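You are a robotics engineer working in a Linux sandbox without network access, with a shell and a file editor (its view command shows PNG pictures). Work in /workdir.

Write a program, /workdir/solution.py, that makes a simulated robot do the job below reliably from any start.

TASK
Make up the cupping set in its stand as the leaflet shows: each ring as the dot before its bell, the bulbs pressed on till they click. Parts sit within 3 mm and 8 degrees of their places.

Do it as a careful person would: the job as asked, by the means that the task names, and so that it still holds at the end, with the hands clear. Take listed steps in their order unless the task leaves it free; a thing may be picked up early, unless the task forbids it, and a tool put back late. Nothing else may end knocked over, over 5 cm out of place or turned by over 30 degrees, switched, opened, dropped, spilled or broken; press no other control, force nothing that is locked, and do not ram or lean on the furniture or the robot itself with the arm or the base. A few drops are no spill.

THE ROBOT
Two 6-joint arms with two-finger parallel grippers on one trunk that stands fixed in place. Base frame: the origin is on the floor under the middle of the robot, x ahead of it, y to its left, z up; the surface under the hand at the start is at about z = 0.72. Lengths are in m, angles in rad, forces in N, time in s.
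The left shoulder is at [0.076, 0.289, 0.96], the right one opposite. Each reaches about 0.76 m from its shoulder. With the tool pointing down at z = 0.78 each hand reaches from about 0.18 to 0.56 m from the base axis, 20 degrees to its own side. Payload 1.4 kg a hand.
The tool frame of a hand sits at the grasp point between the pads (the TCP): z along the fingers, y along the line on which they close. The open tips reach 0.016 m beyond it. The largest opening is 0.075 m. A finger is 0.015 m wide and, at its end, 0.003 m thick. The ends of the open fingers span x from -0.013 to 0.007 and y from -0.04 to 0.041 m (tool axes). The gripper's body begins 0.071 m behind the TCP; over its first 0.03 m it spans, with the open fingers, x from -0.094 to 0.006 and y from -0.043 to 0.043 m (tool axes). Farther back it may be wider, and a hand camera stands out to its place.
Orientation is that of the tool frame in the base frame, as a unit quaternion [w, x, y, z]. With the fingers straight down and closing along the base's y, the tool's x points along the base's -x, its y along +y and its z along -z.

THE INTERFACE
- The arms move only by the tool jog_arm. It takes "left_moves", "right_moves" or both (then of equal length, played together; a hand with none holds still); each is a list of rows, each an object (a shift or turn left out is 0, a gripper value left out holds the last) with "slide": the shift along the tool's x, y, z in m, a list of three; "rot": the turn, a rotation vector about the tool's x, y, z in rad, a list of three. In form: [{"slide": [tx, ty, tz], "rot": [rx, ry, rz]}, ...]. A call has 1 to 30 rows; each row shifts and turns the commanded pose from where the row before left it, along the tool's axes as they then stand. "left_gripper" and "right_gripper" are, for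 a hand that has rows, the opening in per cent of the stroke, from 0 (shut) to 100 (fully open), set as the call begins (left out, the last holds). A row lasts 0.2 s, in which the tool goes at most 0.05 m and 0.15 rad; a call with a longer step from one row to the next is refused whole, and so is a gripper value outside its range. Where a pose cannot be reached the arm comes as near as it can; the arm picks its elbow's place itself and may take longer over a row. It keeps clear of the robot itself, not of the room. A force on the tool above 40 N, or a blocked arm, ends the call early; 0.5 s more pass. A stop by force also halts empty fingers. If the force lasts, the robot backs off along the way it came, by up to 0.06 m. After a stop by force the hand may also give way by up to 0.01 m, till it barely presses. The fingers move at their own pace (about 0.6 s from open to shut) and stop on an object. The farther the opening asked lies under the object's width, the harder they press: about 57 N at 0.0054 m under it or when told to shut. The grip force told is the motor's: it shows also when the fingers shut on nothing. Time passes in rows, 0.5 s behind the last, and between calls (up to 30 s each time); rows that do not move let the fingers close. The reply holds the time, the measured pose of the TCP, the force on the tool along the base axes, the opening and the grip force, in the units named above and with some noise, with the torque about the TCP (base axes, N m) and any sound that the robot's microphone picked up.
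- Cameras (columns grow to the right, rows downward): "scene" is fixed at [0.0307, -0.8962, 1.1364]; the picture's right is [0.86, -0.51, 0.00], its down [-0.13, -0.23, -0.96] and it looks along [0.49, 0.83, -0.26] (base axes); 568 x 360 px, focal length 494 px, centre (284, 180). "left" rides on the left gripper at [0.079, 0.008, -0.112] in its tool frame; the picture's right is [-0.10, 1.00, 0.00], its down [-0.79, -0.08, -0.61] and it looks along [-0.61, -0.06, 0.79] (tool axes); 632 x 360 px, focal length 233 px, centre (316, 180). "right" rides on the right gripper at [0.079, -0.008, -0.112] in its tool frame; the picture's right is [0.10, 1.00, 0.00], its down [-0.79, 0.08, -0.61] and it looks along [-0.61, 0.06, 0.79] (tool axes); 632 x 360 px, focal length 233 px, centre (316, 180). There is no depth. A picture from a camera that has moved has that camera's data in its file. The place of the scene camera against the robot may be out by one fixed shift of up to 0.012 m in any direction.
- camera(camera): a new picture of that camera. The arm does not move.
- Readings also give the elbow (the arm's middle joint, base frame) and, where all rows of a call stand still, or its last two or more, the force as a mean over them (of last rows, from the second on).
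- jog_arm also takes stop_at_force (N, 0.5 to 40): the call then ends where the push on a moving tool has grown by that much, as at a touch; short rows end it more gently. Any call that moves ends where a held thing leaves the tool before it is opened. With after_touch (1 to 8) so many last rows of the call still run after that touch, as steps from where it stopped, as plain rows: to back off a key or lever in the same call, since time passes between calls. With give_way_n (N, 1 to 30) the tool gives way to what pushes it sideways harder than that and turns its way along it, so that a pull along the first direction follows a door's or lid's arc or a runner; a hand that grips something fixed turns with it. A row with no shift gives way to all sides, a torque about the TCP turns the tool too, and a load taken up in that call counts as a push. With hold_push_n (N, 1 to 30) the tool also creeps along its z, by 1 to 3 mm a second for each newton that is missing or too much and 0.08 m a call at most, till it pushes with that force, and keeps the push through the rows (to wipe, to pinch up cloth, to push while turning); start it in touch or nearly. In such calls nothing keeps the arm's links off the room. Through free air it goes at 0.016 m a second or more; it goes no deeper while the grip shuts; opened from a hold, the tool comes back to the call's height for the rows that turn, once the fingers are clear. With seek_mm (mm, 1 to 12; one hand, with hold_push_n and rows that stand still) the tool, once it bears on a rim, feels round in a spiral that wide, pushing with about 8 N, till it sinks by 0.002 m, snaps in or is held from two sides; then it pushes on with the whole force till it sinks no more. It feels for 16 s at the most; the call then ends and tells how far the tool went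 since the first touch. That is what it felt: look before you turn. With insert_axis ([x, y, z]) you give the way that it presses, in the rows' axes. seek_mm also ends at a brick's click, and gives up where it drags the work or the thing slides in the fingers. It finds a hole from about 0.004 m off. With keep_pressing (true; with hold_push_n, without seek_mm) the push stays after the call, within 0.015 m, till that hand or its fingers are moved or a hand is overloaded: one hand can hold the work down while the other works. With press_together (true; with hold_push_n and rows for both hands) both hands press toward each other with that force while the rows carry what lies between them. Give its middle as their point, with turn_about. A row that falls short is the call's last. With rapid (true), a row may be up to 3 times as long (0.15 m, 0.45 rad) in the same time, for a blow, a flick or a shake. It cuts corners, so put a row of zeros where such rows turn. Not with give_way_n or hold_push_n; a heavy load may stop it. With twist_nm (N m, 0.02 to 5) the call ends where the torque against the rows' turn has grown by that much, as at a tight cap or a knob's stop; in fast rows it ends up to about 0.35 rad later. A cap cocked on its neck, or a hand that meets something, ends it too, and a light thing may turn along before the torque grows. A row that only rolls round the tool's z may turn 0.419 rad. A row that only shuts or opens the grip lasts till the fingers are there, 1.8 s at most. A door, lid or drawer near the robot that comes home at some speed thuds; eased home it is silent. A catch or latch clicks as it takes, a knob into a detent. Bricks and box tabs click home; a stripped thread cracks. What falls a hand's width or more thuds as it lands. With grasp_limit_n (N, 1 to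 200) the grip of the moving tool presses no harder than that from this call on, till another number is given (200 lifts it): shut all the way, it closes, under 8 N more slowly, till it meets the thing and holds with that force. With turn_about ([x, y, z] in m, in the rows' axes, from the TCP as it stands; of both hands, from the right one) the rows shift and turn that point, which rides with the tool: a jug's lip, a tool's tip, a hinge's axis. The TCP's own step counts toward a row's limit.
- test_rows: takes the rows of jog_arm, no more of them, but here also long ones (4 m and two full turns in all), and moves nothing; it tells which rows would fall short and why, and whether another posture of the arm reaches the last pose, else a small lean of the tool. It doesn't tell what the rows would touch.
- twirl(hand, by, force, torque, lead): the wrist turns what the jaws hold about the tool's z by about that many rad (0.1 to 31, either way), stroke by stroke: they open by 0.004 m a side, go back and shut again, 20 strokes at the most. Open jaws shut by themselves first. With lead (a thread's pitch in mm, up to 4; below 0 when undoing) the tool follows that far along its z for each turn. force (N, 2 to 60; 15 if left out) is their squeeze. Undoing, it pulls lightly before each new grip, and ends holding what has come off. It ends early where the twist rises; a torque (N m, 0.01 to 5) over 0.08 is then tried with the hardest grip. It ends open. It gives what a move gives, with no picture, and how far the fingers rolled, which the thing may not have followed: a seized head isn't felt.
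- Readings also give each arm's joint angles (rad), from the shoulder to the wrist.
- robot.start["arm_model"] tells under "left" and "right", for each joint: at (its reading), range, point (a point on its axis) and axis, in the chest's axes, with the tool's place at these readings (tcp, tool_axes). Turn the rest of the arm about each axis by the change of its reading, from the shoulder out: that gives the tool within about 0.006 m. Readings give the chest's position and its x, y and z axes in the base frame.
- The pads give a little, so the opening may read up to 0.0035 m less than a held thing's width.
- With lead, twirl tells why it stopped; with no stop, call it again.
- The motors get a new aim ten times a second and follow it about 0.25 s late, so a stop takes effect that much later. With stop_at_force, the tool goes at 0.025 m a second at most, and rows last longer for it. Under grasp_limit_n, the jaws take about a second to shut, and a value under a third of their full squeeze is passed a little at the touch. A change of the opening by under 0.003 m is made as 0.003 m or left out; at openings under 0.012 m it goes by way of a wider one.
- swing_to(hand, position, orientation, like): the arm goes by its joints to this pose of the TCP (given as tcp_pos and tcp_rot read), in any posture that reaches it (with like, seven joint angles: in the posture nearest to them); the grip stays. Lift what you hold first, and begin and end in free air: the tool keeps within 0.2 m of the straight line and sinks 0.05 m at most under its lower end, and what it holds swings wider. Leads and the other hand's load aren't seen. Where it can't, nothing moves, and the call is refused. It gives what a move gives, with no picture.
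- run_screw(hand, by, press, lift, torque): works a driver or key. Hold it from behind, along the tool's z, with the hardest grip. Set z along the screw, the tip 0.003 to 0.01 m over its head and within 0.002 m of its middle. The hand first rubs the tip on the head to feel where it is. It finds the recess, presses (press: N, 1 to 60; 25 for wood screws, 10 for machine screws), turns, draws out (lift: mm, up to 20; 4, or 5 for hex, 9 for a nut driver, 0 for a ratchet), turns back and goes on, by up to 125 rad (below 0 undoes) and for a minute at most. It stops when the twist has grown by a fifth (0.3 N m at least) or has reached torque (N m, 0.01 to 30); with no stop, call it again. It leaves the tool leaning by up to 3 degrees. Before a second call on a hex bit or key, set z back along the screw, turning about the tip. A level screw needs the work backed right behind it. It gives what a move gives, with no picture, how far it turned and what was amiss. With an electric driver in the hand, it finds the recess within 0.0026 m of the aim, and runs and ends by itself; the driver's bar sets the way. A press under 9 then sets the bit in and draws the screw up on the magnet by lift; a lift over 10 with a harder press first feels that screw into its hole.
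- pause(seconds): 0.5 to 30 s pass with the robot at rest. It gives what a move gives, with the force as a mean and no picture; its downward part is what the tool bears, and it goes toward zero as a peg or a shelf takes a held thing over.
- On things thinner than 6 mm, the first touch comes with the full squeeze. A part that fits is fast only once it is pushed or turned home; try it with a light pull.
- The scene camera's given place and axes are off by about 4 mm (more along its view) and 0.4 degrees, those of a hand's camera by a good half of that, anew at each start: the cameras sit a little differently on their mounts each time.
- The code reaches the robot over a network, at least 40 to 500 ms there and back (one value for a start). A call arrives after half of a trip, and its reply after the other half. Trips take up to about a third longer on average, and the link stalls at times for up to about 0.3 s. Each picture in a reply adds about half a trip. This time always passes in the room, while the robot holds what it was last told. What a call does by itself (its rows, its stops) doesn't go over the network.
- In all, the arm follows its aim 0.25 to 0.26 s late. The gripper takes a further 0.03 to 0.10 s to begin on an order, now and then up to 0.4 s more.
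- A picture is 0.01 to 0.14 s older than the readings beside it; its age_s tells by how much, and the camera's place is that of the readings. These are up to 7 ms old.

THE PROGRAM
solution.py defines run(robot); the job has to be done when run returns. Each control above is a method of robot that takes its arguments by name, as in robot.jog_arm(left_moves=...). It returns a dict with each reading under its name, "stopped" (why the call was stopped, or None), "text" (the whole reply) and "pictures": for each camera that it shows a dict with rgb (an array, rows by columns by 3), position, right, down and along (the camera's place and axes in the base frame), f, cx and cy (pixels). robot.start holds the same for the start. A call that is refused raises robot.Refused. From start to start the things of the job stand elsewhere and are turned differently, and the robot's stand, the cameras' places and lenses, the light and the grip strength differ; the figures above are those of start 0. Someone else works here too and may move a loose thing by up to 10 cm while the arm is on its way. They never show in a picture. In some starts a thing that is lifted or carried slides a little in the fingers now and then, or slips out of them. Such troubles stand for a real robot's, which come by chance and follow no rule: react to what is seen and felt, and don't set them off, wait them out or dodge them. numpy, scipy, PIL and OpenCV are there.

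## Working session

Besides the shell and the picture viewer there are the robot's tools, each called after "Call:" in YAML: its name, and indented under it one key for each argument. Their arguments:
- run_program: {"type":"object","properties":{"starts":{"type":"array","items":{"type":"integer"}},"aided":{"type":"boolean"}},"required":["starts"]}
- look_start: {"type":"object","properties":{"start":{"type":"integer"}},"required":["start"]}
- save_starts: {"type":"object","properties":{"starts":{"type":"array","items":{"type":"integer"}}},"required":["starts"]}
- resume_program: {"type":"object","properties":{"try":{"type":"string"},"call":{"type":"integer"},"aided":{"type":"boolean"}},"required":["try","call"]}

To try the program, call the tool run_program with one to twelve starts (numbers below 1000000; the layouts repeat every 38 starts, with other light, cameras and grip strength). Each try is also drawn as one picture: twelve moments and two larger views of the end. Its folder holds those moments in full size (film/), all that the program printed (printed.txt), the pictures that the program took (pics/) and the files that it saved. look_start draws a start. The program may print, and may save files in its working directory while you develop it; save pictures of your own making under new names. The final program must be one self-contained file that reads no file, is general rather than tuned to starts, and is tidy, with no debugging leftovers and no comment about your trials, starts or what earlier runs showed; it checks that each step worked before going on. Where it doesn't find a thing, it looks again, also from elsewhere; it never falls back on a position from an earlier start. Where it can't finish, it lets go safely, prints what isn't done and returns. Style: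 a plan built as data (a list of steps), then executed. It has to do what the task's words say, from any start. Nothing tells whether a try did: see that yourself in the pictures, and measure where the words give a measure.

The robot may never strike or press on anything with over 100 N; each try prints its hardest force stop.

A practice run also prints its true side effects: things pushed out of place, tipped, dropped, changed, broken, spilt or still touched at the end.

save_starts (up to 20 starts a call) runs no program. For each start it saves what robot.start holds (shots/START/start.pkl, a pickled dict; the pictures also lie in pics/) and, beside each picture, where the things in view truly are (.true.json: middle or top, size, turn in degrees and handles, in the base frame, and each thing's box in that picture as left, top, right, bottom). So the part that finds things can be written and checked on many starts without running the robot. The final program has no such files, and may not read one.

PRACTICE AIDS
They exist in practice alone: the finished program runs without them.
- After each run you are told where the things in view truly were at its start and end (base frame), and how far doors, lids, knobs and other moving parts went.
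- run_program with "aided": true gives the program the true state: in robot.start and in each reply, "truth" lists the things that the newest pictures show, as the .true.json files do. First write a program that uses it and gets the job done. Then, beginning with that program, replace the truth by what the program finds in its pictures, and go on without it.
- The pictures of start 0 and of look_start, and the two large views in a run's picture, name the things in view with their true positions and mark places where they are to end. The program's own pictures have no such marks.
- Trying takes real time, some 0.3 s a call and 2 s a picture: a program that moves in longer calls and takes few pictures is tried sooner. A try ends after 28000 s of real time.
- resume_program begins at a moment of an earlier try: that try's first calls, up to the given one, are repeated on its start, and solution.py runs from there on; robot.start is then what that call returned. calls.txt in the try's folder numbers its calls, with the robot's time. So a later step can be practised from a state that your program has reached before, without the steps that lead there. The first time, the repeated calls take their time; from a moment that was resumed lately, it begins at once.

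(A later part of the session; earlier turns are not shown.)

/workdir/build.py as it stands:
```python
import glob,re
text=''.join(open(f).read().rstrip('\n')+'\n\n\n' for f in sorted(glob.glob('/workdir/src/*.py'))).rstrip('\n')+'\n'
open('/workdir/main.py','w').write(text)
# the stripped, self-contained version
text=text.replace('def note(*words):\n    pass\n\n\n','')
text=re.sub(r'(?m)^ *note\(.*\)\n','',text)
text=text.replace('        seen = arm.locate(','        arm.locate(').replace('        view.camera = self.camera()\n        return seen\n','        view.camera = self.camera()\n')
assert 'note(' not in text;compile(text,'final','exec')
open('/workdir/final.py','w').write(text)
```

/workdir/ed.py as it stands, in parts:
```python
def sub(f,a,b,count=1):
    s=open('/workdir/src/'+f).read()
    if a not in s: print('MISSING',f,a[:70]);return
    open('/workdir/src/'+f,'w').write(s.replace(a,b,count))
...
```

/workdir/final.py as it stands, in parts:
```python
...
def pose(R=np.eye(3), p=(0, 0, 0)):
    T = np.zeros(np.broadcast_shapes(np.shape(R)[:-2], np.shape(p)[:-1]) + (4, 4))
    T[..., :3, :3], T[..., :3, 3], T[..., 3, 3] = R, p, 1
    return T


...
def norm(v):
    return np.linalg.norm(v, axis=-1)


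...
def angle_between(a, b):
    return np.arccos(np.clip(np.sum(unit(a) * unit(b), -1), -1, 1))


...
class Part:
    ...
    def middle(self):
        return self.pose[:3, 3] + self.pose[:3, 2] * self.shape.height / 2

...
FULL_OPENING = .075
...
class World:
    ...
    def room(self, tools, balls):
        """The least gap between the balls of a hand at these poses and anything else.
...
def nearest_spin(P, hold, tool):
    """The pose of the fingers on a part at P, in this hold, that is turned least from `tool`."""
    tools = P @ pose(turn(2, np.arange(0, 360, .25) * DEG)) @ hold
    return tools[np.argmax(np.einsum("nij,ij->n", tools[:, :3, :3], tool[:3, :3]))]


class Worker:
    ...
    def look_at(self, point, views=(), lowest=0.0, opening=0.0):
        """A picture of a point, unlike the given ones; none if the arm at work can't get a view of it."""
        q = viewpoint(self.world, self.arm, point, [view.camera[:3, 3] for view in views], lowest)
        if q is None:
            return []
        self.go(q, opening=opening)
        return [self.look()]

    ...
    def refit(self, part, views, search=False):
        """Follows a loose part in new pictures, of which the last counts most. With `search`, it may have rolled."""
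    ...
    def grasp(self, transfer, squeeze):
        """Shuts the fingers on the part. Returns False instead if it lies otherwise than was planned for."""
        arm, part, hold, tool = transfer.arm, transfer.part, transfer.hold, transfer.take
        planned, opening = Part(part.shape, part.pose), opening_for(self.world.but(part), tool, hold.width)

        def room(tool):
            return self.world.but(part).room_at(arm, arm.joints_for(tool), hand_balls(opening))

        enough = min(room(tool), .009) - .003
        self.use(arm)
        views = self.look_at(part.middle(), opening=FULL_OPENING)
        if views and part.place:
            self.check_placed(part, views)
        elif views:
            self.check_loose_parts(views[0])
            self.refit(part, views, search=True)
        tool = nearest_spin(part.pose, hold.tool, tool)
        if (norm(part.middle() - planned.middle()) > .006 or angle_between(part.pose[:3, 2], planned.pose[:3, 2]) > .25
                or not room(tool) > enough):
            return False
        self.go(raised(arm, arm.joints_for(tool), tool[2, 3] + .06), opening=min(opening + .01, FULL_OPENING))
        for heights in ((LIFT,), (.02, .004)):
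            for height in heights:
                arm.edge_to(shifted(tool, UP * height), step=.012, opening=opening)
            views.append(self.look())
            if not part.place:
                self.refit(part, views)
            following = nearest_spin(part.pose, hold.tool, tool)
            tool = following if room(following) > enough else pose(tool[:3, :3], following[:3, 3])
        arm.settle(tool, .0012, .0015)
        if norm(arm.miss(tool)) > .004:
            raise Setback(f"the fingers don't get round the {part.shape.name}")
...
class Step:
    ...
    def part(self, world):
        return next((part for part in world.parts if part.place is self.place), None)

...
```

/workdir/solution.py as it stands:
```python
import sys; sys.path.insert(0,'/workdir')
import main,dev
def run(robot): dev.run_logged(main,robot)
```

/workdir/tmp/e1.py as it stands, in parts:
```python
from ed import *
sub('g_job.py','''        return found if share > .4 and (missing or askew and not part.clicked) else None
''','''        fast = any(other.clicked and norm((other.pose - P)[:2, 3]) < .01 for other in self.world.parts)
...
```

```bash
cd /workdir && cat > e40.py <<'E'
from ed import sub
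sub('g_job.py', '''            self.refit(part, views, search=True)
        tool = nearest_spin(part.pose, hold.tool, tool)
        if (norm(part.middle() - planned.middle()) > .006 or angle_between(part.pose[:3, 2], planned.pose[:3, 2]) > .25
                or not room(tool) > enough):
            return False
''', '''            self.refit(part, views, search=True)
            if not as_planned():  # one view may deceive
                views += self.look_at(part.middle(), views, opening=FULL_OPENING)
                part.pose = planned.pose
                self.refit(part, views, search=True)
        tool = nearest_spin(part.pose, hold.tool, tool)
        if not (as_planned() and room(tool) > enough):
            return False
''')
sub('g_job.py', '''        enough = min(room(tool), .009) - .003
''', '''        def as_planned():
            return norm(part.middle() - planned.middle()) < .006 and angle_between(part.pose[:3, 2], planned.pose[:3, 2]) < .25

        enough = min(room(tool), .009) - .003
''')
E
PYTHONPATH=. python e40.py && python build.py && python lint.py && awk 'length>130' final.py | head; cat src/e_arm.py; sed -n 1,60p final.py
```

```text
unused def run
# ---------------------------------------------------------------- an arm and where it truly is

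SIDES = {"left": 1, "right": -1}
MOUNTS = {"left": from_twist((.07941, .00773, -.11245, -.4967, -.54725, 1.60191)),
          "right": from_twist((.07934, -.00782, -.11152, -.53367, -.48385, 1.41544))}

# The faults of an arm: shift and turn of its base, joint offsets, shift and turn of the camera on
# the hand, sag per torque and play of each joint, and how far it falls short when stretched.
# Their usual values and their spreads:
FAULT_USUAL = np.r_[np.zeros(18), 0, .0005, .0005, .008, .024, 0, .0019, .0002, .0002, .0002, .0005, .0004, 0]
FAULT_SPREAD = np.r_[.05, .05, .008, .015, .02, .08, 1e-4, .015, .015, .045, .03, .05, [.0025] * 3, [.003] * 3,
                     1e-5, .0004, .0007, .001, .004, 1e-5, .0004, .0003, .0003, .0003, .0005, .0005, .1]
SHORTFALL = np.array([0, -.55, 1, -.5, 0, 0])
PLAY_WIDTH = .002
# The robot's own body in the frame of an arm's chain, and a few balls that stand for the hand.
PEDESTAL, PEDESTAL_Z, COLUMN = (-1, .115, -1, 1), -.085, .06
HAND_BULK = np.array([(87, 0, -121, 25), (-44, 0, -150, 34), (-84, 0, -78, 35), (0, 0, 0, 40), (-44, 0, -210, 34)]) / 1000
GRAZING = .06  # from less than this height over the stand, its top can't be seen well
FLEX = np.diag(np.repeat([.003, .015], 3) ** 2)  # what a push on the hand adds to the covariance of its pose


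def stretch(q):
    return np.maximum(0, -.72 - q[..., 2:3])


def unmodelled(q):
    """The covariance of what the faults leave unexplained of the camera's pose."""
    return np.diag(np.repeat([.00045 + .005 * stretch(q)[0], .0008 + .008 * stretch(q)[0]], 3) ** 2)


CLICK = "snap"  # what the microphone tells of a bulb that goes home


class Setback(Exception):
    """Something went otherwise than planned, so the robot has to look again."""


class Arm:
    """Moves one arm, and learns from pictures of the stand how its readings differ from the truth."""

    def __init__(self, robot, side):
        self.robot, self.side = robot, side
        self.home = pose(p=(.06, .3 * SIDES[side], .96))
        self.base = None  # the chain's base in the world frame, once the stand has been found
        self.faults, self.doubt = FAULT_USUAL.copy(), np.diag(FAULT_SPREAD ** 2)
        self.sightings = []
        self.last_fix = None
        self.hand_eye = MOUNTS[side]  # the camera in the frame of the fingers
        self.play, self.lead, self.q = np.zeros(6), np.zeros(6), None
        self.white = None
        self.clicked = False
        self.read(robot.start)
        self.command = forward(self.q)

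    def read(self, reply):
        s = SIDES[self.side]
        q = np.array(reply[self.side + "_joint angles"])[[0, 1, 3, 4, 5, 6]]
        q = (q - np.array([0, 0, 1, 1, 1, 0]) * np.pi / 2) * (-s, 1, 1, 1, s, s)
        self.refine(q, pose(forward(q)[:3, :3], reply[self.side + "_tcp_pos"] - self.home[:3, 3]))
        self.width = reply[self.side + "_width"]
        self.clicked |= CLICK in reply["text"]
        self.reply = reply

    def refine(self, q, reading):
        """Takes the joint angles near `q` that give this reading of the tool's pose."""
        for _ in range(2):
            J = jacobian(q)
            q = q + np.linalg.solve(J.T @ J + 1e-5 * np.eye(6), J.T @ difference(reading, forward(q)))
        if self.q is not None:
            self.play = np.clip(self.play + (q - self.q) / PLAY_WIDTH, -1, 1)
        self.q = q

    # -- the model

    def camera_by_model(self, faults, q, play, torques):
        true_q = q + faults[6:12] + faults[18:24] * torques - faults[24:30] * play + faults[30] * stretch(q) * SHORTFALL
        return self.base @ from_twist(faults[:6]) @ forward(true_q) @ from_twist(faults[12:18]) @ MOUNTS[self.side]

    def fix(self, q):
        """What the last picture showed beyond the model; it fades with the distance from there."""
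        if self.last_fix is None:
            return np.eye(4)
        return from_twist(self.last_fix[1] * np.exp(-(norm(q - self.last_fix[0]) / .4) ** 2))

    def camera(self):
        return self.camera_by_model(self.faults, self.q, self.play, weight_torques(self.q)) @ self.fix(self.q)

    def tool(self):
        return self.camera() @ inv(self.hand_eye)

    def tool_at(self, q):
        return self.camera_by_model(self.faults, q, 0, weight_torques(q)) @ inv(self.hand_eye)

    def wrist_at(self, q):
        """The pose that the fingers would have with the last two joints straight."""
        return self.tool_at(np.where(np.arange(6) < 4, q, -self.faults[6:12]))

    def joints_for(self, tools):
        """The joint readings at which the fingers truly have these poses; NaN where out of reach."""
        flange = self.hand_eye @ inv(from_twist(self.faults[12:18]) @ MOUNTS[self.side])
        true_q = backward(inv(self.base @ from_twist(self.faults[:6])) @ tools @ flange)
        q = true_q - self.faults[6:12] - self.faults[18:24] * weight_torques(true_q)
        return q - self.faults[30] / (1 - self.faults[30]) * stretch(q) * SHORTFALL

    def slack(self, q):
        """How far the joints stay from their ends, the elbow from being stretched and the hand from the robot."""
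        both = np.stack([q, q + self.faults[6:12]])
        ends = np.minimum(both - LOW, HIGH - both).min((0, -1))
        points = carry(forward(q), HAND_BULK[:, :3])
        body = np.minimum(box_distance(PEDESTAL, PEDESTAL_Z, points), norm(points[..., :2]) - COLUMN) - HAND_BULK[:, 3]
        return np.nan_to_num(np.minimum.reduce([ends, (both[..., 2].min(0) + 1.1) / 2, 5 * body.min(-1)]), nan=-1)

    def misfits(self, faults, sightings):
        q, play, torques, seen = (np.array([s[k] for s in sightings]) for k in range(4))
        T = inv(seen) @ self.camera_by_model(faults, q, play, torques)
        return np.hstack([T[:, :3, 3], Rotation.from_matrix(T[:, :3, :3]).as_rotvec()])

    def slopes(self, sightings):
        now = self.misfits(self.faults, sightings)
        changed = [self.misfits(self.faults + 1e-6 * e, sightings) for e in np.eye(len(self.faults))]
        return now, np.moveaxis(np.array(changed) - now, 0, -1) / 1e-6

    def learn(self):
        for _ in range(2):
            misfit, J = self.slopes(self.sightings)
            W = np.array([s[4] for s in self.sightings])
            W = W / (1 + np.einsum("ni,nij,nj->n", misfit, W, misfit) / 30)[:, None, None] if _ else W
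            H = np.einsum("nia,nij,njb->ab", J, W, J) + np.diag(FAULT_SPREAD ** -2)
            pull = np.einsum("nia,nij,nj->a", J, W, misfit) + (self.faults - FAULT_USUAL) / FAULT_SPREAD ** 2
            self.doubt = inv(H)
            self.faults = self.faults - self.doubt @ pull

    def picture(self, stand):
        reply = self.robot.camera(camera=self.side)
        picture = reply["pictures"][self.side]
        self.clicked |= CLICK in reply["text"]
        axes = Rotation.from_matrix(np.array([picture[k] for k in ("right", "down", "along")]).T).as_matrix()
        given = pose(axes, picture["position"])
        self.refine(self.q, inv(self.home) @ given @ inv(MOUNTS[self.side]))
        view = View(picture, self.hand_eye, stand)
        for piece in hand_outline(self.width):
            view.paint(view.hidden, piece, 4)
        view.camera = given if self.base is None else self.camera()
        return view

    def find_stand(self, view):
        """Looks for the stand all over the first picture, and so places the arm in the world."""
        given, spread = view.camera, np.diag(np.repeat([.03, .06], 3) ** 2)
        guesses = stand_candidates(view, (.53, 0), .3, np.arange(-20, 21, 5) * DEG, np.arange(-.1, .11, .05))
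        seen = max((track_stand(view, guess, spread, (14, 10, 7, 4, 2, 2)) for guess in guesses), key=lambda s: s.fitting)
        if not seen.good() or seen.fitting < 150:
            return False
        offset = seen.camera @ inv(given)
        level = turn(2, np.arctan2(offset[1, 0], offset[0, 0]))
        self.base = pose(level, (seen.camera[:3, 3] - level @ given[:3, 3]) * (1, 1, 0)) @ self.home
        self.take_sighting(view, seen, spread, None)
        return True

    def locate(self, view, hidden, touching):
        """Corrects the view's poses, and the arm's model, by the edges of the stand and the board in it.

        Where they aren't as expected, the stand has slid or been moved, or the model is worse than thought."""
        state = (self.q, self.play, weight_torques(self.q))
        guess = self.camera_by_model(self.faults, *state)
        J = self.slopes([state + (guess,)])[1][0]
        usual = J @ self.doubt @ J.T + unmodelled(self.q) + FLEX * touching
        explanations = []

        def explain(penalty, spread, slide=1e-6, stand=None):
            blur = 1.5 * view.f * ((np.sqrt(np.trace(spread[:3, :3])) + slide) / .25 + np.sqrt(np.trace(spread[3:, 3:])))
            seen = track_stand(view, guess, spread, [r for r in (14, 10, 7, 5) if r < blur] + [3, 2], hidden, stand, slide)
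            change = to_twist(inv(guess) @ seen.camera)
            explanations.append(((seen.fitting - change @ np.linalg.solve(spread, change) / 2 - penalty) * seen.good(), seen))

        def explained(share):
            return touching or any(score > seen.in_sight * share - 10 for score, seen in explanations)

        explain(0, usual)
        if not explained(.9) and guess[2, 3] > STAND_Z + GRAZING:
            explain(10, usual, .008)
        if not explained(.9):
            explain(15, 25 * usual)
        if not explained(.7) and view.open_at(view.project(level_grid(STAND, .02, STAND_Z))).mean() > .8:
            for camera in stand_candidates(view, (0, 0), .12, np.arange(-36, 37, 6) * DEG, (0,)):
                explain(40, usual, .012, view.camera @ inv(camera))
        seen = max(explanations, key=lambda e: e[0])[1]
        self.last_fix = None
        if seen.good() and touching:
            self.last_fix = self.q, to_twist(inv(guess) @ seen.camera)
        elif seen.good():
            self.take_sighting(view, seen, usual, hidden)
        view.camera = self.camera()
        return seen

    def take_sighting(self, view, seen, spread, hidden):
        seen = track_stand(view, seen.camera, 400 * spread, (2,), hidden, seen.stand)
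        weight = inv(inv(seen.information + 1e-6 * inv(spread)) + unmodelled(self.q))
        self.sightings = self.sightings[:10] + self.sightings[10:][-50:]
        self.sightings.append((self.q, self.play, weight_torques(self.q), seen.camera, weight))
        self.learn()
        self.last_fix = self.q, unmodelled(self.q) @ weight @ to_twist(inv(self.camera()) @ seen.camera)
        view.camera, view.stand = self.camera(), seen.stand

    # -- moves

    def jog(self, commands, step=.045, opening=None, rest=0, **options):
        """Leads the commanded pose through these poses, as far as the arm can follow."""
        rows = []
        for goal in commands:
            v = to_twist(inv(self.command) @ goal)
            count = int(max(norm(v[:3]) / step, norm(v[3:]) / min(.14, 4 * step))) + 1
            path = [self.command @ from_twist(v * k / count) for k in range(count + 1)]
            moves = [to_twist(inv(a) @ b) for a, b in zip(path, path[1:])]
            rows += [{"slide": m[:3].tolist(), "rot": m[3:].tolist()} for m in moves]
            self.command = goal
        rows += [{"slide": [0, 0, 0]}] * rest
        if opening is not None:
            options[self.side + "_gripper"] = float(np.clip(opening / FULL_OPENING, 0, 1) * 100)
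        for first in range(0, len(rows), 30):
            try:
                self.read(self.robot.jog_arm(**{self.side + "_moves": rows[first:first + 30]}, **options))
                stopped = self.reply["stopped"]
            except self.robot.Refused as refusal:
                stopped = f"a move was refused: {refusal}"
            if stopped or "out of reach" in self.reply["text"]:
                self.stay()
                if stopped:
                    raise Setback(stopped)
                break

    def stay(self):
        """Commands the pose that the arm has come to, so that the command is known again after a stop."""
        self.command, self.lead = forward(self.q), np.zeros(6)
        at, turned, joints = (list(self.reply[self.side + key]) for key in ("_tcp_pos", "_tcp_rot", "_joint angles"))
        with contextlib.suppress(self.robot.Refused):
            self.read(self.robot.swing_to(hand=self.side, position=at, orientation=turned, like=joints))

    def travel(self, path, **options):
        """Moves through these joint angles."""
        self.lead = np.zeros(6)
        self.jog(forward(path[1:]), **options)

    def aim_for(self, goal):
        q = self.q + self.joints_for(goal) - self.joints_for(self.tool())
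        if np.isnan(q).any() or norm(self.miss(goal)) > .09:
            raise Setback("a pose is out of reach")
        return q

    def led(self, q):
        T = forward(q)
        return moved(T, T[:3, 3], self.lead)

    def edge_to(self, goal, gain=.6, **options):
        """A short straight move of the fingers to a true pose. It learns by how much the arm trails."""
        q = self.aim_for(goal)
        self.jog([self.led(q)], **options)
        limit = np.repeat([.012, .04], 3)
        self.lead = np.clip(self.lead + gain * difference(forward(q), forward(self.q)), -limit, limit)

    def miss(self, goal, point=np.zeros(3)):
        """How far a point that rides with the fingers is from where this pose has it."""
        return carry(goal, point[None])[0] - carry(self.tool(), point[None])[0]

    def settle(self, goal, sideways, upright, point=np.zeros(3), tries=10):
        for _ in range(tries):
            miss = self.miss(goal, point)
            if norm(miss[:2]) < sideways and abs(miss[2]) < upright:
                break
            self.edge_to(goal)

    def leaning(self, q, push, point=np.zeros(3)):
        """The joint command under which the soft arm stays at q and pushes with this force at a point of the hand."""
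        frames = chain(q)
        at = carry(frames[-1], point[None])[..., 0, :]
        torques = np.stack([np.sum(np.cross(at - F[..., :3, 3], push) * F[..., :3, a], -1)
                            for F, a in zip(frames, JOINT_AXES)], -1)
        return q + torques * (1 / STIFFNESS + self.faults[18:24])
"""Makes up the cupping set in its stand: oil bottle, mushroom, bells, rings and bulbs, as the leaflet shows.

The hands' cameras find the stand and the parts. Every picture that shows the stand also tells where the hand truly is.
The job is written down as a list of steps (make_plan) and then worked through (execute). Each step is checked by touch
and by sight, and after a setback the robot looks at everything anew.
"""
import contextlib
import copy
import functools
import itertools
from dataclasses import dataclass

import cv2
import numpy as np
from scipy.optimize import linear_sum_assignment
from scipy.spatial.transform import Rotation

# ---------------------------------------------------------------- poses

UP = np.array([0.0, 0.0, 1.0])
DOWN = np.diag([-1.0, 1.0, -1.0])  # tool axes with the fingers straight down
DEG = np.pi / 180


def turn(axis, angle):
    """Rotation matrices about axis 0, 1 or 2, for one angle or an array of them."""
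    c, s = np.cos(angle), np.sin(angle)
    i, j = (axis + 1) % 3, (axis + 2) % 3
    R = np.zeros(np.shape(angle) + (3, 3))
    R[..., axis, axis] = 1
    R[..., i, i] = R[..., j, j] = c
    R[..., j, i], R[..., i, j] = s, -s
    return R


def pose(R=np.eye(3), p=(0, 0, 0)):
    T = np.zeros(np.broadcast_shapes(np.shape(R)[:-2], np.shape(p)[:-1]) + (4, 4))
    T[..., :3, :3], T[..., :3, 3], T[..., 3, 3] = R, p, 1
    return T


def shifted(T, shift):
    return pose(T[..., :3, :3], T[..., :3, 3] + shift)


def inv(T):
    return np.linalg.inv(T)


def from_twist(v):
    return pose(Rotation.from_rotvec(v[3:]).as_matrix(), v[:3])


def to_twist(T):
    return np.r_[T[:3, 3], Rotation.from_matrix(T[:3, :3]).as_rotvec()]


def carry(T, points):
    return points @ np.swapaxes(T[..., :3, :3], -1, -2) + T[..., None, :3, 3]
```

```bash
cd /workdir && cp final.py solution.py && cp final.py final_031.py && python -c "import solution" && df -h . | tail -1
```

```text
/dev/vda        252G  2.2G   79G   3% /
```

Call:
run_program:
  starts: [100,101,102,103,104,105,106,107,108,109,110,111]

```text
start 100: the program ran to its end; ended at 1316 s after 765 calls; force stops 0; side effects: none; picture: runs/031_start100/film.png
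truly, at the start (base frame, m): tiny cupping bell middle [0.515, 0.405, 0.734], turned -16.0 degrees; size ring middle [0.43, 0.199, 0.733], turned -132.0 degrees; small cupping bell middle [0.693, 0.142, 0.759], turned 59.0 degrees; size ring middle [0.412, 0.058, 0.733], turned 87.0 degrees; medium cupping bell middle [0.605, -0.11, 0.759], turned -90.0 degrees; size ring middle [0.329, 0.109, 0.725], turned -8.0 degrees; large cupping bell middle [0.528, -0.11, 0.759], turned -90.0 degrees; size ring middle [0.362, 0.036, 0.725], turned -179.0 degrees; glide oil bottle middle [0.703, -0.128, 0.771], turned 16.0 degrees; jade mushroom middle [0.7, 0.044, 0.753], turned 76.0 degrees; suction bulb middle [0.363, 0.19, 0.736], turned 18.0 degrees; suction bulb middle [0.361, 0.351, 0.736], turned 112.0 degrees; suction bulb middle [0.452, -0.055, 0.751], turned -90.0 degrees; suction bulb middle [0.455, -0.204, 0.736], turned -114.0 degrees; green toner plug middle [0.442, -0.447, 0.726], turned 90.0 degrees; blue toner plug middle [0.442, -0.404, 0.726], turned 90.0 degrees
truly, at the end (base frame, m): tiny cupping bell middle [0.536, 0.199, 0.775], turned -122.0 degrees; size ring middle [0.536, 0.199, 0.788], turned 148.0 degrees; small cupping bell middle [0.536, 0.138, 0.775], turned 87.0 degrees; size ring middle [0.536, 0.138, 0.788], turned 2.0 degrees; medium cupping bell middle [0.537, 0.07, 0.775], turned -90.0 degrees; size ring middle [0.537, 0.07, 0.789], turned -113.0 degrees; large cupping bell middle [0.538, -0.007, 0.775], turned -79.0 degrees; size ring middle [0.539, -0.006, 0.789], turned 115.0 degrees; glide oil bottle middle [0.603, 0.161, 0.779], turned 52.0 degrees; jade mushroom middle [0.604, 0.03, 0.761], turned 68.0 degrees; suction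 bulb middle [0.536, 0.199, 0.818], turned 106.0 degrees; suction bulb middle [0.536, 0.138, 0.818], turned 150.0 degrees; suction bulb middle [0.537, 0.07, 0.818], turned -74.0 degrees; suction bulb middle [0.538, -0.007, 0.818], turned -103.0 degrees; blue toner plug middle [0.442, -0.404, 0.726], turned 90.0 degrees; green toner plug middle [0.442, -0.447, 0.726], turned 90.0 degrees

start 101: the program ran to its end; ended at 1681 s after 952 calls; force stops 0; side effects: none; picture: runs/031_start101/film.png
truly, at the start (base frame, m): tiny cupping bell middle [0.477, 0.155, 0.759], turned -53.0 degrees; size ring middle [0.382, 0.063, 0.733], turned -22.0 degrees; small cupping bell middle [0.646, -0.065, 0.759], turned -43.0 degrees; size ring middle [0.308, -0.301, 0.725], turned 155.0 degrees; medium cupping bell middle [0.567, -0.246, 0.759], turned 85.0 degrees; size ring middle [0.271, -0.215, 0.725], turned 176.0 degrees; large cupping bell middle [0.478, -0.26, 0.759], turned -90.0 degrees; size ring middle [0.311, -0.107, 0.725], turned -94.0 degrees; glide oil bottle middle [0.64, -0.178, 0.771], turned 94.0 degrees; jade mushroom middle [0.643, 0.084, 0.753], turned 114.0 degrees; suction bulb middle [0.318, 0.014, 0.736], turned -1.0 degrees; suction bulb middle [0.394, 0.247, 0.736], turned 77.0 degrees; suction bulb middle [0.406, -0.162, 0.744], turned -36.0 degrees; suction bulb middle [0.427, -0.336, 0.736], turned -37.0 degrees; yellow toner plug middle [0.392, -0.384, 0.726], turned 90.0 degrees; purple toner plug middle [0.392, -0.427, 0.726], turned 90.0 degrees
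truly, at the end (base frame, m): tiny cupping bell middle [0.487, 0.047, 0.775], turned -58.0 degrees; size ring middle [0.486, 0.047, 0.788], turned 77.0 degrees; small cupping bell middle [0.486, -0.014, 0.775], turned -33.0 degrees; size ring middle [0.486, -0.014, 0.788], turned 73.0 degrees; medium cupping bell middle [0.486, -0.083, 0.775], turned 108.0 degrees; size ring middle [0.486, -0.083, 0.789], turned 64.0 degrees; large cupping bell middle [0.488, -0.157, 0.775], turned -75.0 degrees; size ring middle [0.487, -0.157, 0.789], turned -145.0 degrees; glide oil bottle middle [0.553, 0.01, 0.779], turned 117.0 degrees; jade mushroom middle [0.553, -0.12, 0.761], turned -151.0 degrees; suction bulb middle [0.486, -0.083, 0.818], turned -119.0 degrees; suction bulb middle [0.486, -0.014, 0.818], turned 147.0 degrees; suction bulb middle [0.487, 0.047, 0.818], turned 90.0 degrees; suction bulb middle [0.488, -0.157, 0.818], turned -75.0 degrees; purple toner plug middle [0.392, -0.427, 0.726], turned 90.0 degrees; yellow toner plug middle [0.392, -0.384, 0.726], turned 90.0 degrees
setback: the mushroom has been moved
setback: the bulb doesn't sit in its place

start 102: the program ran to its end; ended at 1196 s after 728 calls; force stops 0; side effects: none; picture: runs/031_start102/film.png
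truly, at the start (base frame, m): tiny cupping bell middle [0.545, 0.136, 0.759], turned -154.0 degrees; size ring middle [0.493, 0.197, 0.725], turned -132.0 degrees; small cupping bell middle [0.672, 0.059, 0.759], turned 144.0 degrees; size ring middle [0.313, -0.203, 0.725], turned -11.0 degrees; medium cupping bell middle [0.652, -0.329, 0.759], turned 170.0 degrees; size ring middle [0.418, -0.14, 0.733], turned -86.0 degrees; large cupping bell middle [0.531, -0.346, 0.759], turned 90.0 degrees; size ring middle [0.379, -0.199, 0.725], turned -150.0 degrees; glide oil bottle middle [0.682, -0.171, 0.771], turned -133.0 degrees; jade mushroom middle [0.685, -0.097, 0.753], turned -121.0 degrees; suction bulb middle [0.406, -0.039, 0.742], turned 167.0 degrees; suction bulb middle [0.376, 0.143, 0.736], turned 39.0 degrees; suction bulb middle [0.452, -0.255, 0.751], turned -90.0 degrees; suction bulb middle [0.474, -0.299, 0.744], turned 57.0 degrees; yellow toner plug middle [0.442, -0.434, 0.726], turned 90.0 degrees; purple face towel middle [0.5, 0.326, 0.743], its own corners [[0.428, 0.404, 0.728], [0.422, 0.247, 0.739], [0.564, 0.255, 0.753], [0.516, 0.382, 0.763]], 29% lying open
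truly, at the end (base frame, m): tiny cupping bell middle [0.534, -0.005, 0.775], turned -167.0 degrees; size ring middle [0.534, -0.005, 0.788], turned -162.0 degrees; small cupping bell middle [0.535, -0.065, 0.775], turned 145.0 degrees; size ring middle [0.535, -0.065, 0.788], turned 111.0 degrees; medium cupping bell middle [0.535, -0.133, 0.775], turned -175.0 degrees; size ring middle [0.535, -0.133, 0.789], turned 14.0 degrees; large cupping bell middle [0.535, -0.208, 0.775], turned 105.0 degrees; size ring middle [0.535, -0.208, 0.789], turned -74.0 degrees; glide oil bottle middle [0.601, -0.042, 0.779], turned -127.0 degrees; jade mushroom middle [0.602, -0.171, 0.761], turned -129.0 degrees; suction bulb middle [0.535, -0.065, 0.818], turned -172.0 degrees; suction bulb middle [0.535, -0.133, 0.818], turned -138.0 degrees; suction bulb middle [0.535, -0.208, 0.818], turned -30.0 degrees; suction bulb middle [0.534, -0.005, 0.818], turned 176.0 degrees; yellow toner plug middle [0.442, -0.434, 0.726], turned 90.0 degrees; purple toner plug middle [0.442, -0.477, 0.726], turned 90.0 degrees

start 103: the program ran to its end; ended at 1846 s after 1056 calls; force stops 0; side effects: none; picture: runs/031_start103/film.png
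truly, at the start (base frame, m): tiny cupping bell middle [0.525, 0.24, 0.759], turned -90.0 degrees; size ring middle [0.363, 0.085, 0.725], turned -12.0 degrees; small cupping bell middle [0.674, 0.183, 0.759], turned 123.0 degrees; size ring middle [0.413, 0.064, 0.733], turned 58.0 degrees; medium cupping bell middle [0.684, 0.091, 0.759], turned 62.0 degrees; size ring middle [0.323, -0.111, 0.725], turned 105.0 degrees; large cupping bell middle [0.551, -0.205, 0.759], turned 177.0 degrees; size ring middle [0.414, -0.043, 0.733], turned 67.0 degrees; glide oil bottle middle [0.679, -0.025, 0.771], turned -8.0 degrees; jade mushroom middle [0.646, 0.251, 0.753], turned 96.0 degrees; suction bulb middle [0.371, 0.272, 0.736], turned 140.0 degrees; suction bulb middle [0.422, 0.348, 0.736], turned -134.0 degrees; suction bulb middle [0.447, -0.244, 0.736], turned -135.0 degrees; suction bulb middle [0.468, -0.163, 0.744], turned 159.0 degrees; yellow toner plug middle [0.442, -0.284, 0.726], turned 90.0 degrees; cupping stand middle [0.56, 0.04, 0.74], turned -90.0 degrees
truly, at the end (base frame, m): tiny cupping bell middle [0.536, 0.149, 0.775], turned -115.0 degrees; size ring middle [0.536, 0.149, 0.788], turned -74.0 degrees; small cupping bell middle [0.537, 0.088, 0.775], turned 131.0 degrees; size ring middle [0.537, 0.088, 0.788], turned 38.0 degrees; medium cupping bell middle [0.535, 0.02, 0.775], turned 44.0 degrees; size ring middle [0.535, 0.02, 0.789], turned 133.0 degrees; large cupping bell middle [0.534, -0.056, 0.775], turned -165.0 degrees; size ring middle [0.533, -0.056, 0.789], turned -111.0 degrees; glide oil bottle middle [0.603, 0.109, 0.779], turned 6.0 degrees; jade mushroom middle [0.602, -0.02, 0.761], turned 74.0 degrees; suction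 bulb middle [0.537, 0.088, 0.818], turned 156.0 degrees; suction bulb middle [0.536, 0.149, 0.818], turned 174.0 degrees; suction bulb middle [0.534, -0.056, 0.818], turned -106.0 degrees; suction bulb middle [0.535, 0.02, 0.818], turned -136.0 degrees; orange toner plug middle [0.442, -0.412, 0.726], turned 90.0 degrees; red toner plug middle [0.442, -0.369, 0.726], turned 90.0 degrees
setback: the bulb doesn't sit in its place
setback: the bulb doesn't go in

start 104: the program ran to its end; ended at 1025 s after 657 calls; force stops 0; side effects: none; picture: runs/031_start104/film.png
truly, at the start (base frame, m): tiny cupping bell middle [0.496, 0.211, 0.759], turned -66.0 degrees; size ring middle [0.344, 0.289, 0.725], turned -18.0 degrees; small cupping bell middle [0.588, 0.173, 0.759], turned -172.0 degrees; size ring middle [0.356, -0.02, 0.731], turned 141.0 degrees; medium cupping bell middle [0.629, -0.101, 0.759], turned -77.0 degrees; size ring middle [0.297, -0.278, 0.725], turned 145.0 degrees; large cupping bell middle [0.504, -0.231, 0.759], turned -55.0 degrees; size ring middle [0.318, -0.081, 0.725], turned -155.0 degrees; glide oil bottle middle [0.589, -0.21, 0.771], turned 123.0 degrees; jade mushroom middle [0.621, 0.107, 0.753], turned -18.0 degrees; suction bulb middle [0.296, 0.106, 0.736], turned 151.0 degrees; suction bulb middle [0.382, 0.292, 0.736], turned -46.0 degrees; suction bulb middle [0.402, -0.155, 0.751], turned -90.0 degrees; suction bulb middle [0.402, -0.225, 0.751], turned -90.0 degrees; yellow toner plug middle [0.392, -0.334, 0.726], turned 90.0 degrees; purple toner plug middle [0.392, -0.377, 0.726], turned 90.0 degrees
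truly, at the end (base frame, m): tiny cupping bell middle [0.487, 0.098, 0.775], turned -79.0 degrees; size ring middle [0.487, 0.098, 0.788], turned -44.0 degrees; small cupping bell middle [0.486, 0.037, 0.775], turned -147.0 degrees; size ring middle [0.486, 0.037, 0.788], turned -84.0 degrees; medium cupping bell middle [0.486, -0.032, 0.775], turned -84.0 degrees; size ring middle [0.486, -0.032, 0.789], turned 57.0 degrees; large cupping bell middle [0.486, -0.106, 0.775], turned -62.0 degrees; size ring middle [0.486, -0.106, 0.789], turned 111.0 degrees; glide oil bottle middle [0.552, 0.059, 0.779], turned 153.0 degrees; jade mushroom middle [0.553, -0.071, 0.761], turned -3.0 degrees; suction bulb middle [0.487, 0.098, 0.818], turned 136.0 degrees; suction bulb middle [0.486, 0.037, 0.818], turned -107.0 degrees; suction bulb middle [0.486, -0.106, 0.818], turned -82.0 degrees; suction bulb middle [0.486, -0.032, 0.818], turned -68.0 degrees; red toner plug middle [0.392, -0.419, 0.726], turned 90.0 degrees; purple toner plug middle [0.392, -0.377, 0.726], turned 90.0 degrees
setback: the large bell has been moved

start 105: the program ran to its end; ended at 1261 s after 682 calls; force stops 0; side effects: none; picture: runs/031_start105/film.png
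truly, at the start (base frame, m): tiny cupping bell middle [0.469, 0.158, 0.759], turned -158.0 degrees; size ring middle [0.369, 0.289, 0.725], turned -4.0 degrees; small cupping bell middle [0.614, -0.032, 0.759], turned 88.0 degrees; size ring middle [0.394, -0.008, 0.733], turned -75.0 degrees; medium cupping bell middle [0.646, -0.216, 0.759], turned 73.0 degrees; size ring middle [0.279, -0.015, 0.725], turned 1.0 degrees; large cupping bell middle [0.478, -0.21, 0.759], turned -90.0 degrees; size ring middle [0.299, -0.064, 0.725], turned -158.0 degrees; glide oil bottle middle [0.65, -0.092, 0.771], turned -61.0 degrees; jade mushroom middle [0.648, 0.131, 0.753], turned -48.0 degrees; suction bulb middle [0.329, 0.209, 0.736], turned -113.0 degrees; suction bulb middle [0.419, 0.105, 0.744], turned 46.0 degrees; suction bulb middle [0.406, -0.133, 0.744], turned 35.0 degrees; suction bulb middle [0.391, -0.306, 0.736], turned 121.0 degrees; cupping stand middle [0.51, -0.01, 0.74], turned -90.0 degrees; parts board middle [0.515, -0.01, 0.73], turned -90.0 degrees
truly, at the end (base frame, m): tiny cupping bell middle [0.486, 0.099, 0.775], turned -163.0 degrees; size ring middle [0.486, 0.099, 0.788], turned -71.0 degrees; small cupping bell middle [0.487, 0.038, 0.775], turned 55.0 degrees; size ring middle [0.486, 0.038, 0.788], turned -144.0 degrees; medium cupping bell middle [0.487, -0.032, 0.775], turned 121.0 degrees; size ring middle [0.488, -0.031, 0.789], turned 92.0 degrees; large cupping bell middle [0.487, -0.106, 0.775], turned -105.0 degrees; size ring middle [0.486, -0.106, 0.789], turned -106.0 degrees; glide oil bottle middle [0.554, 0.06, 0.779], turned -44.0 degrees; jade mushroom middle [0.553, -0.07, 0.761], turned -70.0 degrees; suction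 bulb middle [0.487, 0.038, 0.818], turned 149.0 degrees; suction bulb middle [0.486, 0.099, 0.818], turned -170.0 degrees; suction bulb middle [0.487, -0.032, 0.818], turned -57.0 degrees; suction bulb middle [0.487, -0.106, 0.818], turned 55.0 degrees; red toner plug middle [0.392, -0.419, 0.726], turned 90.0 degrees; purple toner plug middle [0.392, -0.377, 0.726], turned 90.0 degrees

start 106: the program ran to its end; ended at 1083 s after 669 calls; force stops 0; side effects: none; picture: runs/031_start106/film.png
truly, at the start (base frame, m): tiny cupping bell middle [0.487, 0.304, 0.759], turned 15.0 degrees; size ring middle [0.402, 0.304, 0.733], turned 103.0 degrees; small cupping bell middle [0.585, 0.29, 0.759], turned 114.0 degrees; size ring middle [0.323, -0.197, 0.725], turned 177.0 degrees; medium cupping bell middle [0.555, -0.11, 0.759], turned -90.0 degrees; size ring middle [0.297, -0.004, 0.725], turned 144.0 degrees; large cupping bell middle [0.478, -0.11, 0.759], turned -90.0 degrees; size ring middle [0.307, 0.061, 0.725], turned 97.0 degrees; glide oil bottle middle [0.622, 0.106, 0.771], turned 41.0 degrees; jade mushroom middle [0.616, 0.165, 0.753], turned -71.0 degrees; suction bulb middle [0.302, 0.204, 0.736], turned -65.0 degrees; suction bulb middle [0.326, 0.158, 0.736], turned 38.0 degrees; suction bulb middle [0.429, -0.183, 0.736], turned 26.0 degrees; suction bulb middle [0.398, -0.078, 0.744], turned -157.0 degrees; yellow toner plug middle [0.392, -0.234, 0.726], turned 90.0 degrees; purple toner plug middle [0.392, -0.277, 0.726], turned 90.0 degrees
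truly, at the end (base frame, m): tiny cupping bell middle [0.485, 0.199, 0.775], turned -14.0 degrees; size ring middle [0.485, 0.199, 0.788], turned 91.0 degrees; small cupping bell middle [0.486, 0.137, 0.775], turned 122.0 degrees; size ring middle [0.486, 0.137, 0.788], turned -133.0 degrees; medium cupping bell middle [0.488, 0.07, 0.775], turned -66.0 degrees; size ring middle [0.488, 0.07, 0.789], turned -102.0 degrees; large cupping bell middle [0.488, -0.007, 0.775], turned -73.0 degrees; size ring middle [0.488, -0.007, 0.789], turned -30.0 degrees; glide oil bottle middle [0.552, 0.16, 0.779], turned 41.0 degrees; jade mushroom middle [0.553, 0.03, 0.761], turned -97.0 degrees; suction bulb middle [0.485, 0.199, 0.818], turned 14.0 degrees; suction bulb middle [0.488, 0.07, 0.818], turned -131.0 degrees; suction bulb middle [0.488, -0.007, 0.818], turned 153.0 degrees; suction bulb middle [0.486, 0.137, 0.818], turned 118.0 degrees; blue toner plug middle [0.392, -0.404, 0.726], turned 90.0 degrees; orange toner plug middle [0.392, -0.362, 0.726], turned 90.0 degrees

start 107: the program ran to its end; ended at 2352 s after 1101 calls; force stops 0; side effects: none; picture: runs/031_start107/film.png
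truly, at the start (base frame, m): tiny cupping bell middle [0.542, 0.23, 0.759], turned -116.0 degrees; size ring middle [0.355, 0.341, 0.725], turned 84.0 degrees; small cupping bell middle [0.602, 0.214, 0.759], turned -164.0 degrees; size ring middle [0.337, -0.09, 0.725], turned 63.0 degrees; medium cupping bell middle [0.675, 0.003, 0.759], turned 0.0 degrees; size ring middle [0.347, -0.228, 0.725], turned 84.0 degrees; large cupping bell middle [0.568, -0.221, 0.757], turned -79.0 degrees; size ring middle [0.445, 0.067, 0.733], turned -90.0 degrees; glide oil bottle middle [0.641, -0.159, 0.771], turned 148.0 degrees; jade mushroom middle [0.669, 0.152, 0.753], turned -140.0 degrees; suction bulb middle [0.341, 0.259, 0.736], turned 177.0 degrees; suction bulb middle [0.331, 0.131, 0.736], turned 172.0 degrees; suction bulb middle [0.508, -0.253, 0.736], turned -52.0 degrees; suction bulb middle [0.486, -0.154, 0.744], turned -75.0 degrees; purple face towel middle [0.5, 0.476, 0.743], its own corners [[0.428, 0.554, 0.728], [0.422, 0.397, 0.739], [0.564, 0.405, 0.753], [0.516, 0.532, 0.763]], 29% lying open; white towel dish middle [0.5, 0.475, 0.74], turned -90.0 degrees
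truly, at the end (base frame, m): tiny cupping bell middle [0.537, 0.148, 0.775], turned -124.0 degrees; size ring middle [0.537, 0.147, 0.788], turned -50.0 degrees; small cupping bell middle [0.537, 0.086, 0.775], turned -159.0 degrees; size ring middle [0.537, 0.086, 0.788], turned 85.0 degrees; medium cupping bell middle [0.538, 0.019, 0.775], turned 30.0 degrees; size ring middle [0.537, 0.019, 0.789], turned 94.0 degrees; large cupping bell middle [0.538, -0.057, 0.775], turned -27.0 degrees; size ring middle [0.538, -0.057, 0.789], turned -82.0 degrees; glide oil bottle middle [0.604, 0.11, 0.779], turned 171.0 degrees; jade mushroom middle [0.604, -0.02, 0.761], turned -105.0 degrees; suction bulb middle [0.537, 0.148, 0.818], turned 134.0 degrees; suction bulb middle [0.538, 0.019, 0.818], turned 146.0 degrees; suction bulb middle [0.538, -0.057, 0.818], turned -133.0 degrees; suction bulb middle [0.537, 0.086, 0.818], turned -120.0 degrees; orange toner plug middle [0.442, -0.412, 0.726], turned 90.0 degrees; blue toner plug middle [0.442, -0.454, 0.726], turned 90.0 degrees
setback: stopped in row 6 (right hand): the held thing left the tool; the commanded pose is now the measured one
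setback: the fingers missed the mushroom
setback: stopped in row 8 (right hand): the held thing left the tool; the commanded pose is now the measured one
setback: the fingers don't get round the mushroom

start 108: the program ran to its end; ended at 1183 s after 700 calls; force stops 0; side effects: none; picture: runs/031_start108/film.png
truly, at the start (base frame, m): tiny cupping bell middle [0.535, 0.211, 0.759], turned 175.0 degrees; size ring middle [0.343, 0.066, 0.725], turned 142.0 degrees; small cupping bell middle [0.682, 0.118, 0.759], turned -45.0 degrees; size ring middle [0.351, -0.311, 0.725], turned -84.0 degrees; medium cupping bell middle [0.678, -0.005, 0.759], turned -19.0 degrees; size ring middle [0.359, -0.007, 0.725], turned 154.0 degrees; large cupping bell middle [0.568, -0.194, 0.759], turned -118.0 degrees; size ring middle [0.373, -0.093, 0.725], turned -126.0 degrees; glide oil bottle middle [0.673, -0.23, 0.771], turned -42.0 degrees; jade mushroom middle [0.67, 0.19, 0.753], turned -90.0 degrees; suction bulb middle [0.341, 0.14, 0.736], turned -167.0 degrees; suction bulb middle [0.475, 0.179, 0.744], turned -157.0 degrees; suction bulb middle [0.452, -0.155, 0.751], turned -90.0 degrees; suction bulb middle [0.452, -0.225, 0.751], turned -90.0 degrees; purple face towel middle [0.5, 0.426, 0.743], its own corners [[0.428, 0.504, 0.728], [0.422, 0.347, 0.739], [0.564, 0.355, 0.753], [0.516, 0.482, 0.763]], 29% lying open; white towel dish middle [0.5, 0.425, 0.74], turned -90.0 degrees
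truly, at the end (base frame, m): tiny cupping bell middle [0.534, 0.098, 0.775], turned 162.0 degrees; size ring middle [0.535, 0.098, 0.788], turned 46.0 degrees; small cupping bell middle [0.535, 0.036, 0.775], turned -39.0 degrees; size ring middle [0.535, 0.036, 0.788], turned -74.0 degrees; medium cupping bell middle [0.535, -0.032, 0.775], turned 2.0 degrees; size ring middle [0.535, -0.032, 0.789], turned -40.0 degrees; large cupping bell middle [0.534, -0.106, 0.775], turned -107.0 degrees; size ring middle [0.534, -0.107, 0.789], turned -21.0 degrees; glide oil bottle middle [0.602, 0.059, 0.779], turned -13.0 degrees; jade mushroom middle [0.601, -0.07, 0.761], turned -135.0 degrees; suction bulb middle [0.534, 0.098, 0.818], turned 133.0 degrees; suction bulb middle [0.535, 0.036, 0.818], turned -146.0 degrees; suction bulb middle [0.535, -0.032, 0.818], turned -83.0 degrees; suction bulb middle [0.534, -0.106, 0.818], turned -75.0 degrees; red toner plug middle [0.442, -0.419, 0.726], turned 90.0 degrees; purple toner plug middle [0.442, -0.377, 0.726], turned 90.0 degrees

start 109: the program ran to its end; ended at 1244 s after 822 calls; force stops 0; side effects: none; picture: runs/031_start109/film.png
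truly, at the start (base frame, m): tiny cupping bell middle [0.538, 0.189, 0.759], turned 161.0 degrees; size ring middle [0.449, 0.155, 0.733], turned 72.0 degrees; small cupping bell middle [0.684, 0.017, 0.759], turned 2.0 degrees; size ring middle [0.35, -0.334, 0.725], turned -152.0 degrees; medium cupping bell middle [0.697, -0.136, 0.759], turned 180.0 degrees; size ring middle [0.347, -0.197, 0.725], turned 141.0 degrees; large cupping bell middle [0.556, -0.307, 0.759], turned 48.0 degrees; size ring middle [0.357, -0.109, 0.725], turned 121.0 degrees; glide oil bottle middle [0.615, -0.227, 0.771], turned -79.0 degrees; jade mushroom middle [0.693, -0.08, 0.753], turned 178.0 degrees; suction bulb middle [0.381, 0.067, 0.736], turned 156.0 degrees; suction bulb middle [0.376, 0.261, 0.736], turned 64.0 degrees; suction bulb middle [0.452, -0.205, 0.751], turned -90.0 degrees; suction bulb middle [0.452, -0.275, 0.751], turned -90.0 degrees; yellow toner plug middle [0.442, -0.384, 0.726], turned 90.0 degrees; purple toner plug middle [0.442, -0.427, 0.726], turned 90.0 degrees
truly, at the end (base frame, m): tiny cupping bell middle [0.536, 0.047, 0.775], turned 144.0 degrees; size ring middle [0.536, 0.047, 0.788], turned 128.0 degrees; small cupping bell middle [0.535, -0.013, 0.775], turned -13.0 degrees; size ring middle [0.535, -0.012, 0.788], turned 111.0 degrees; medium cupping bell middle [0.537, -0.081, 0.775], turned 145.0 degrees; size ring middle [0.537, -0.081, 0.789], turned 25.0 degrees; large cupping bell middle [0.536, -0.155, 0.775], turned 69.0 degrees; size ring middle [0.536, -0.155, 0.789], turned 10.0 degrees; glide oil bottle middle [0.602, 0.01, 0.779], turned -57.0 degrees; jade mushroom middle [0.603, -0.12, 0.761], turned 171.0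 degrees; suction bulb middle [0.535, -0.013, 0.818], turned 157.0 degrees; suction bulb middle [0.536, 0.047, 0.818], turned 116.0 degrees; suction bulb middle [0.536, -0.155, 0.818], turned -81.0 degrees; suction bulb middle [0.537, -0.081, 0.818], turned -66.0 degrees; purple toner plug middle [0.442, -0.427, 0.726], turned 90.0 degrees; yellow toner plug middle [0.442, -0.384, 0.726], turned 90.0 degrees
setback: the medium bell has been moved

start 110: the program ran to its end; ended at 1028 s after 697 calls; force stops 0; side effects: none; picture: runs/031_start110/film.png
truly, at the start (base frame, m): tiny cupping bell middle [0.517, 0.169, 0.759], turned 129.0 degrees; size ring middle [0.39, 0.242, 0.725], turned 47.0 degrees; small cupping bell middle [0.61, 0.153, 0.759], turned 75.0 degrees; size ring middle [0.404, -0.174, 0.73], turned 154.0 degrees; medium cupping bell middle [0.696, -0.252, 0.759], turned 158.0 degrees; size ring middle [0.44, -0.364, 0.725], turned 152.0 degrees; large cupping bell middle [0.528, -0.26, 0.759], turned -90.0 degrees; size ring middle [0.373, -0.109, 0.725], turned -158.0 degrees; glide oil bottle middle [0.703, -0.182, 0.771], turned 25.0 degrees; jade mushroom middle [0.687, -0.008, 0.753], turned 26.0 degrees; suction bulb middle [0.342, 0.036, 0.736], turned 117.0 degrees; suction bulb middle [0.337, 0.114, 0.736], turned 168.0 degrees; suction bulb middle [0.452, -0.205, 0.751], turned -90.0 degrees; suction bulb middle [0.452, -0.275, 0.751], turned -90.0 degrees; yellow toner plug middle [0.442, -0.384, 0.726], turned 90.0 degrees; purple toner plug middle [0.442, -0.427, 0.726], turned 90.0 degrees
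truly, at the end (base frame, m): tiny cupping bell middle [0.535, 0.048, 0.775], turned 122.0 degrees; size ring middle [0.535, 0.048, 0.788], turned -75.0 degrees; small cupping bell middle [0.536, -0.013, 0.775], turned 37.0 degrees; size ring middle [0.535, -0.013, 0.788], turned -33.0 degrees; medium cupping bell middle [0.536, -0.081, 0.775], turned 172.0 degrees; size ring middle [0.537, -0.081, 0.789], turned -25.0 degrees; large cupping bell middle [0.535, -0.157, 0.775], turned -75.0 degrees; size ring middle [0.535, -0.158, 0.789], turned 89.0 degrees; glide oil bottle middle [0.601, 0.01, 0.779], turned 47.0 degrees; jade mushroom middle [0.602, -0.12, 0.761], turned 3.0 degrees; suction bulb middle [0.536, -0.013, 0.818], turned 166.0 degrees; suction bulb middle [0.535, 0.048, 0.818], turned 159.0 degrees; suction bulb middle [0.536, -0.081, 0.818], turned -79.0 degrees; suction bulb middle [0.535, -0.157, 0.818], turned -74.0 degrees; purple toner plug middle [0.442, -0.427, 0.726], turned 90.0 degrees; yellow toner plug middle [0.442, -0.384, 0.726], turned 90.0 degrees

start 111: the program ran to its end; ended at 1186 s after 772 calls; force stops 0; side effects: none; picture: runs/031_start111/film.png
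truly, at the start (base frame, m): tiny cupping bell middle [0.462, 0.258, 0.733], turned 148.0 degrees; size ring middle [0.428, 0.212, 0.725], turned 95.0 degrees; small cupping bell middle [0.627, 0.051, 0.759], turned 80.0 degrees; size ring middle [0.368, -0.083, 0.733], turned -87.0 degrees; medium cupping bell middle [0.652, -0.239, 0.759], turned 0.0 degrees; size ring middle [0.262, -0.289, 0.725], turned 113.0 degrees; large cupping bell middle [0.478, -0.26, 0.759], turned -90.0 degrees; size ring middle [0.298, -0.118, 0.725], turned 39.0 degrees; glide oil bottle middle [0.642, -0.018, 0.771], turned -18.0 degrees; jade mushroom middle [0.651, -0.139, 0.753], turned -151.0 degrees; suction bulb middle [0.331, 0.238, 0.736], turned 34.0 degrees; suction bulb middle [0.272, 0.116, 0.736], turned -38.0 degrees; suction bulb middle [0.402, -0.205, 0.751], turned -90.0 degrees; suction bulb middle [0.468, -0.357, 0.736], turned -152.0 degrees; yellow toner plug middle [0.392, -0.384, 0.726], turned 90.0 degrees; yellow toner plug middle [0.452, -0.406, 0.726], turned 90.0 degrees
truly, at the end (base frame, m): tiny cupping bell middle [0.486, 0.049, 0.775], turned -14.0 degrees; size ring middle [0.486, 0.049, 0.788], turned -149.0 degrees; small cupping bell middle [0.487, -0.014, 0.775], turned 75.0 degrees; size ring middle [0.487, -0.014, 0.788], turned 166.0 degrees; medium cupping bell middle [0.487, -0.082, 0.775], turned 7.0 degrees; size ring middle [0.487, -0.082, 0.789], turned -12.0 degrees; large cupping bell middle [0.487, -0.156, 0.775], turned -83.0 degrees; size ring middle [0.487, -0.156, 0.789], turned -21.0 degrees; glide oil bottle middle [0.553, 0.01, 0.779], turned -11.0 degrees; jade mushroom middle [0.554, -0.12, 0.761], turned -145.0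 degrees; suction bulb middle [0.486, 0.049, 0.818], turned 82.0 degrees; suction bulb middle [0.487, -0.156, 0.818], turned -126.0 degrees; suction bulb middle [0.487, -0.082, 0.818], turned -61.0 degrees; suction bulb middle [0.487, -0.014, 0.818], turned -109.0 degrees; purple toner plug middle [0.392, -0.427, 0.726], turned 90.0 degrees; yellow toner plug middle [0.392, -0.384, 0.726], turned 90.0 degrees
```

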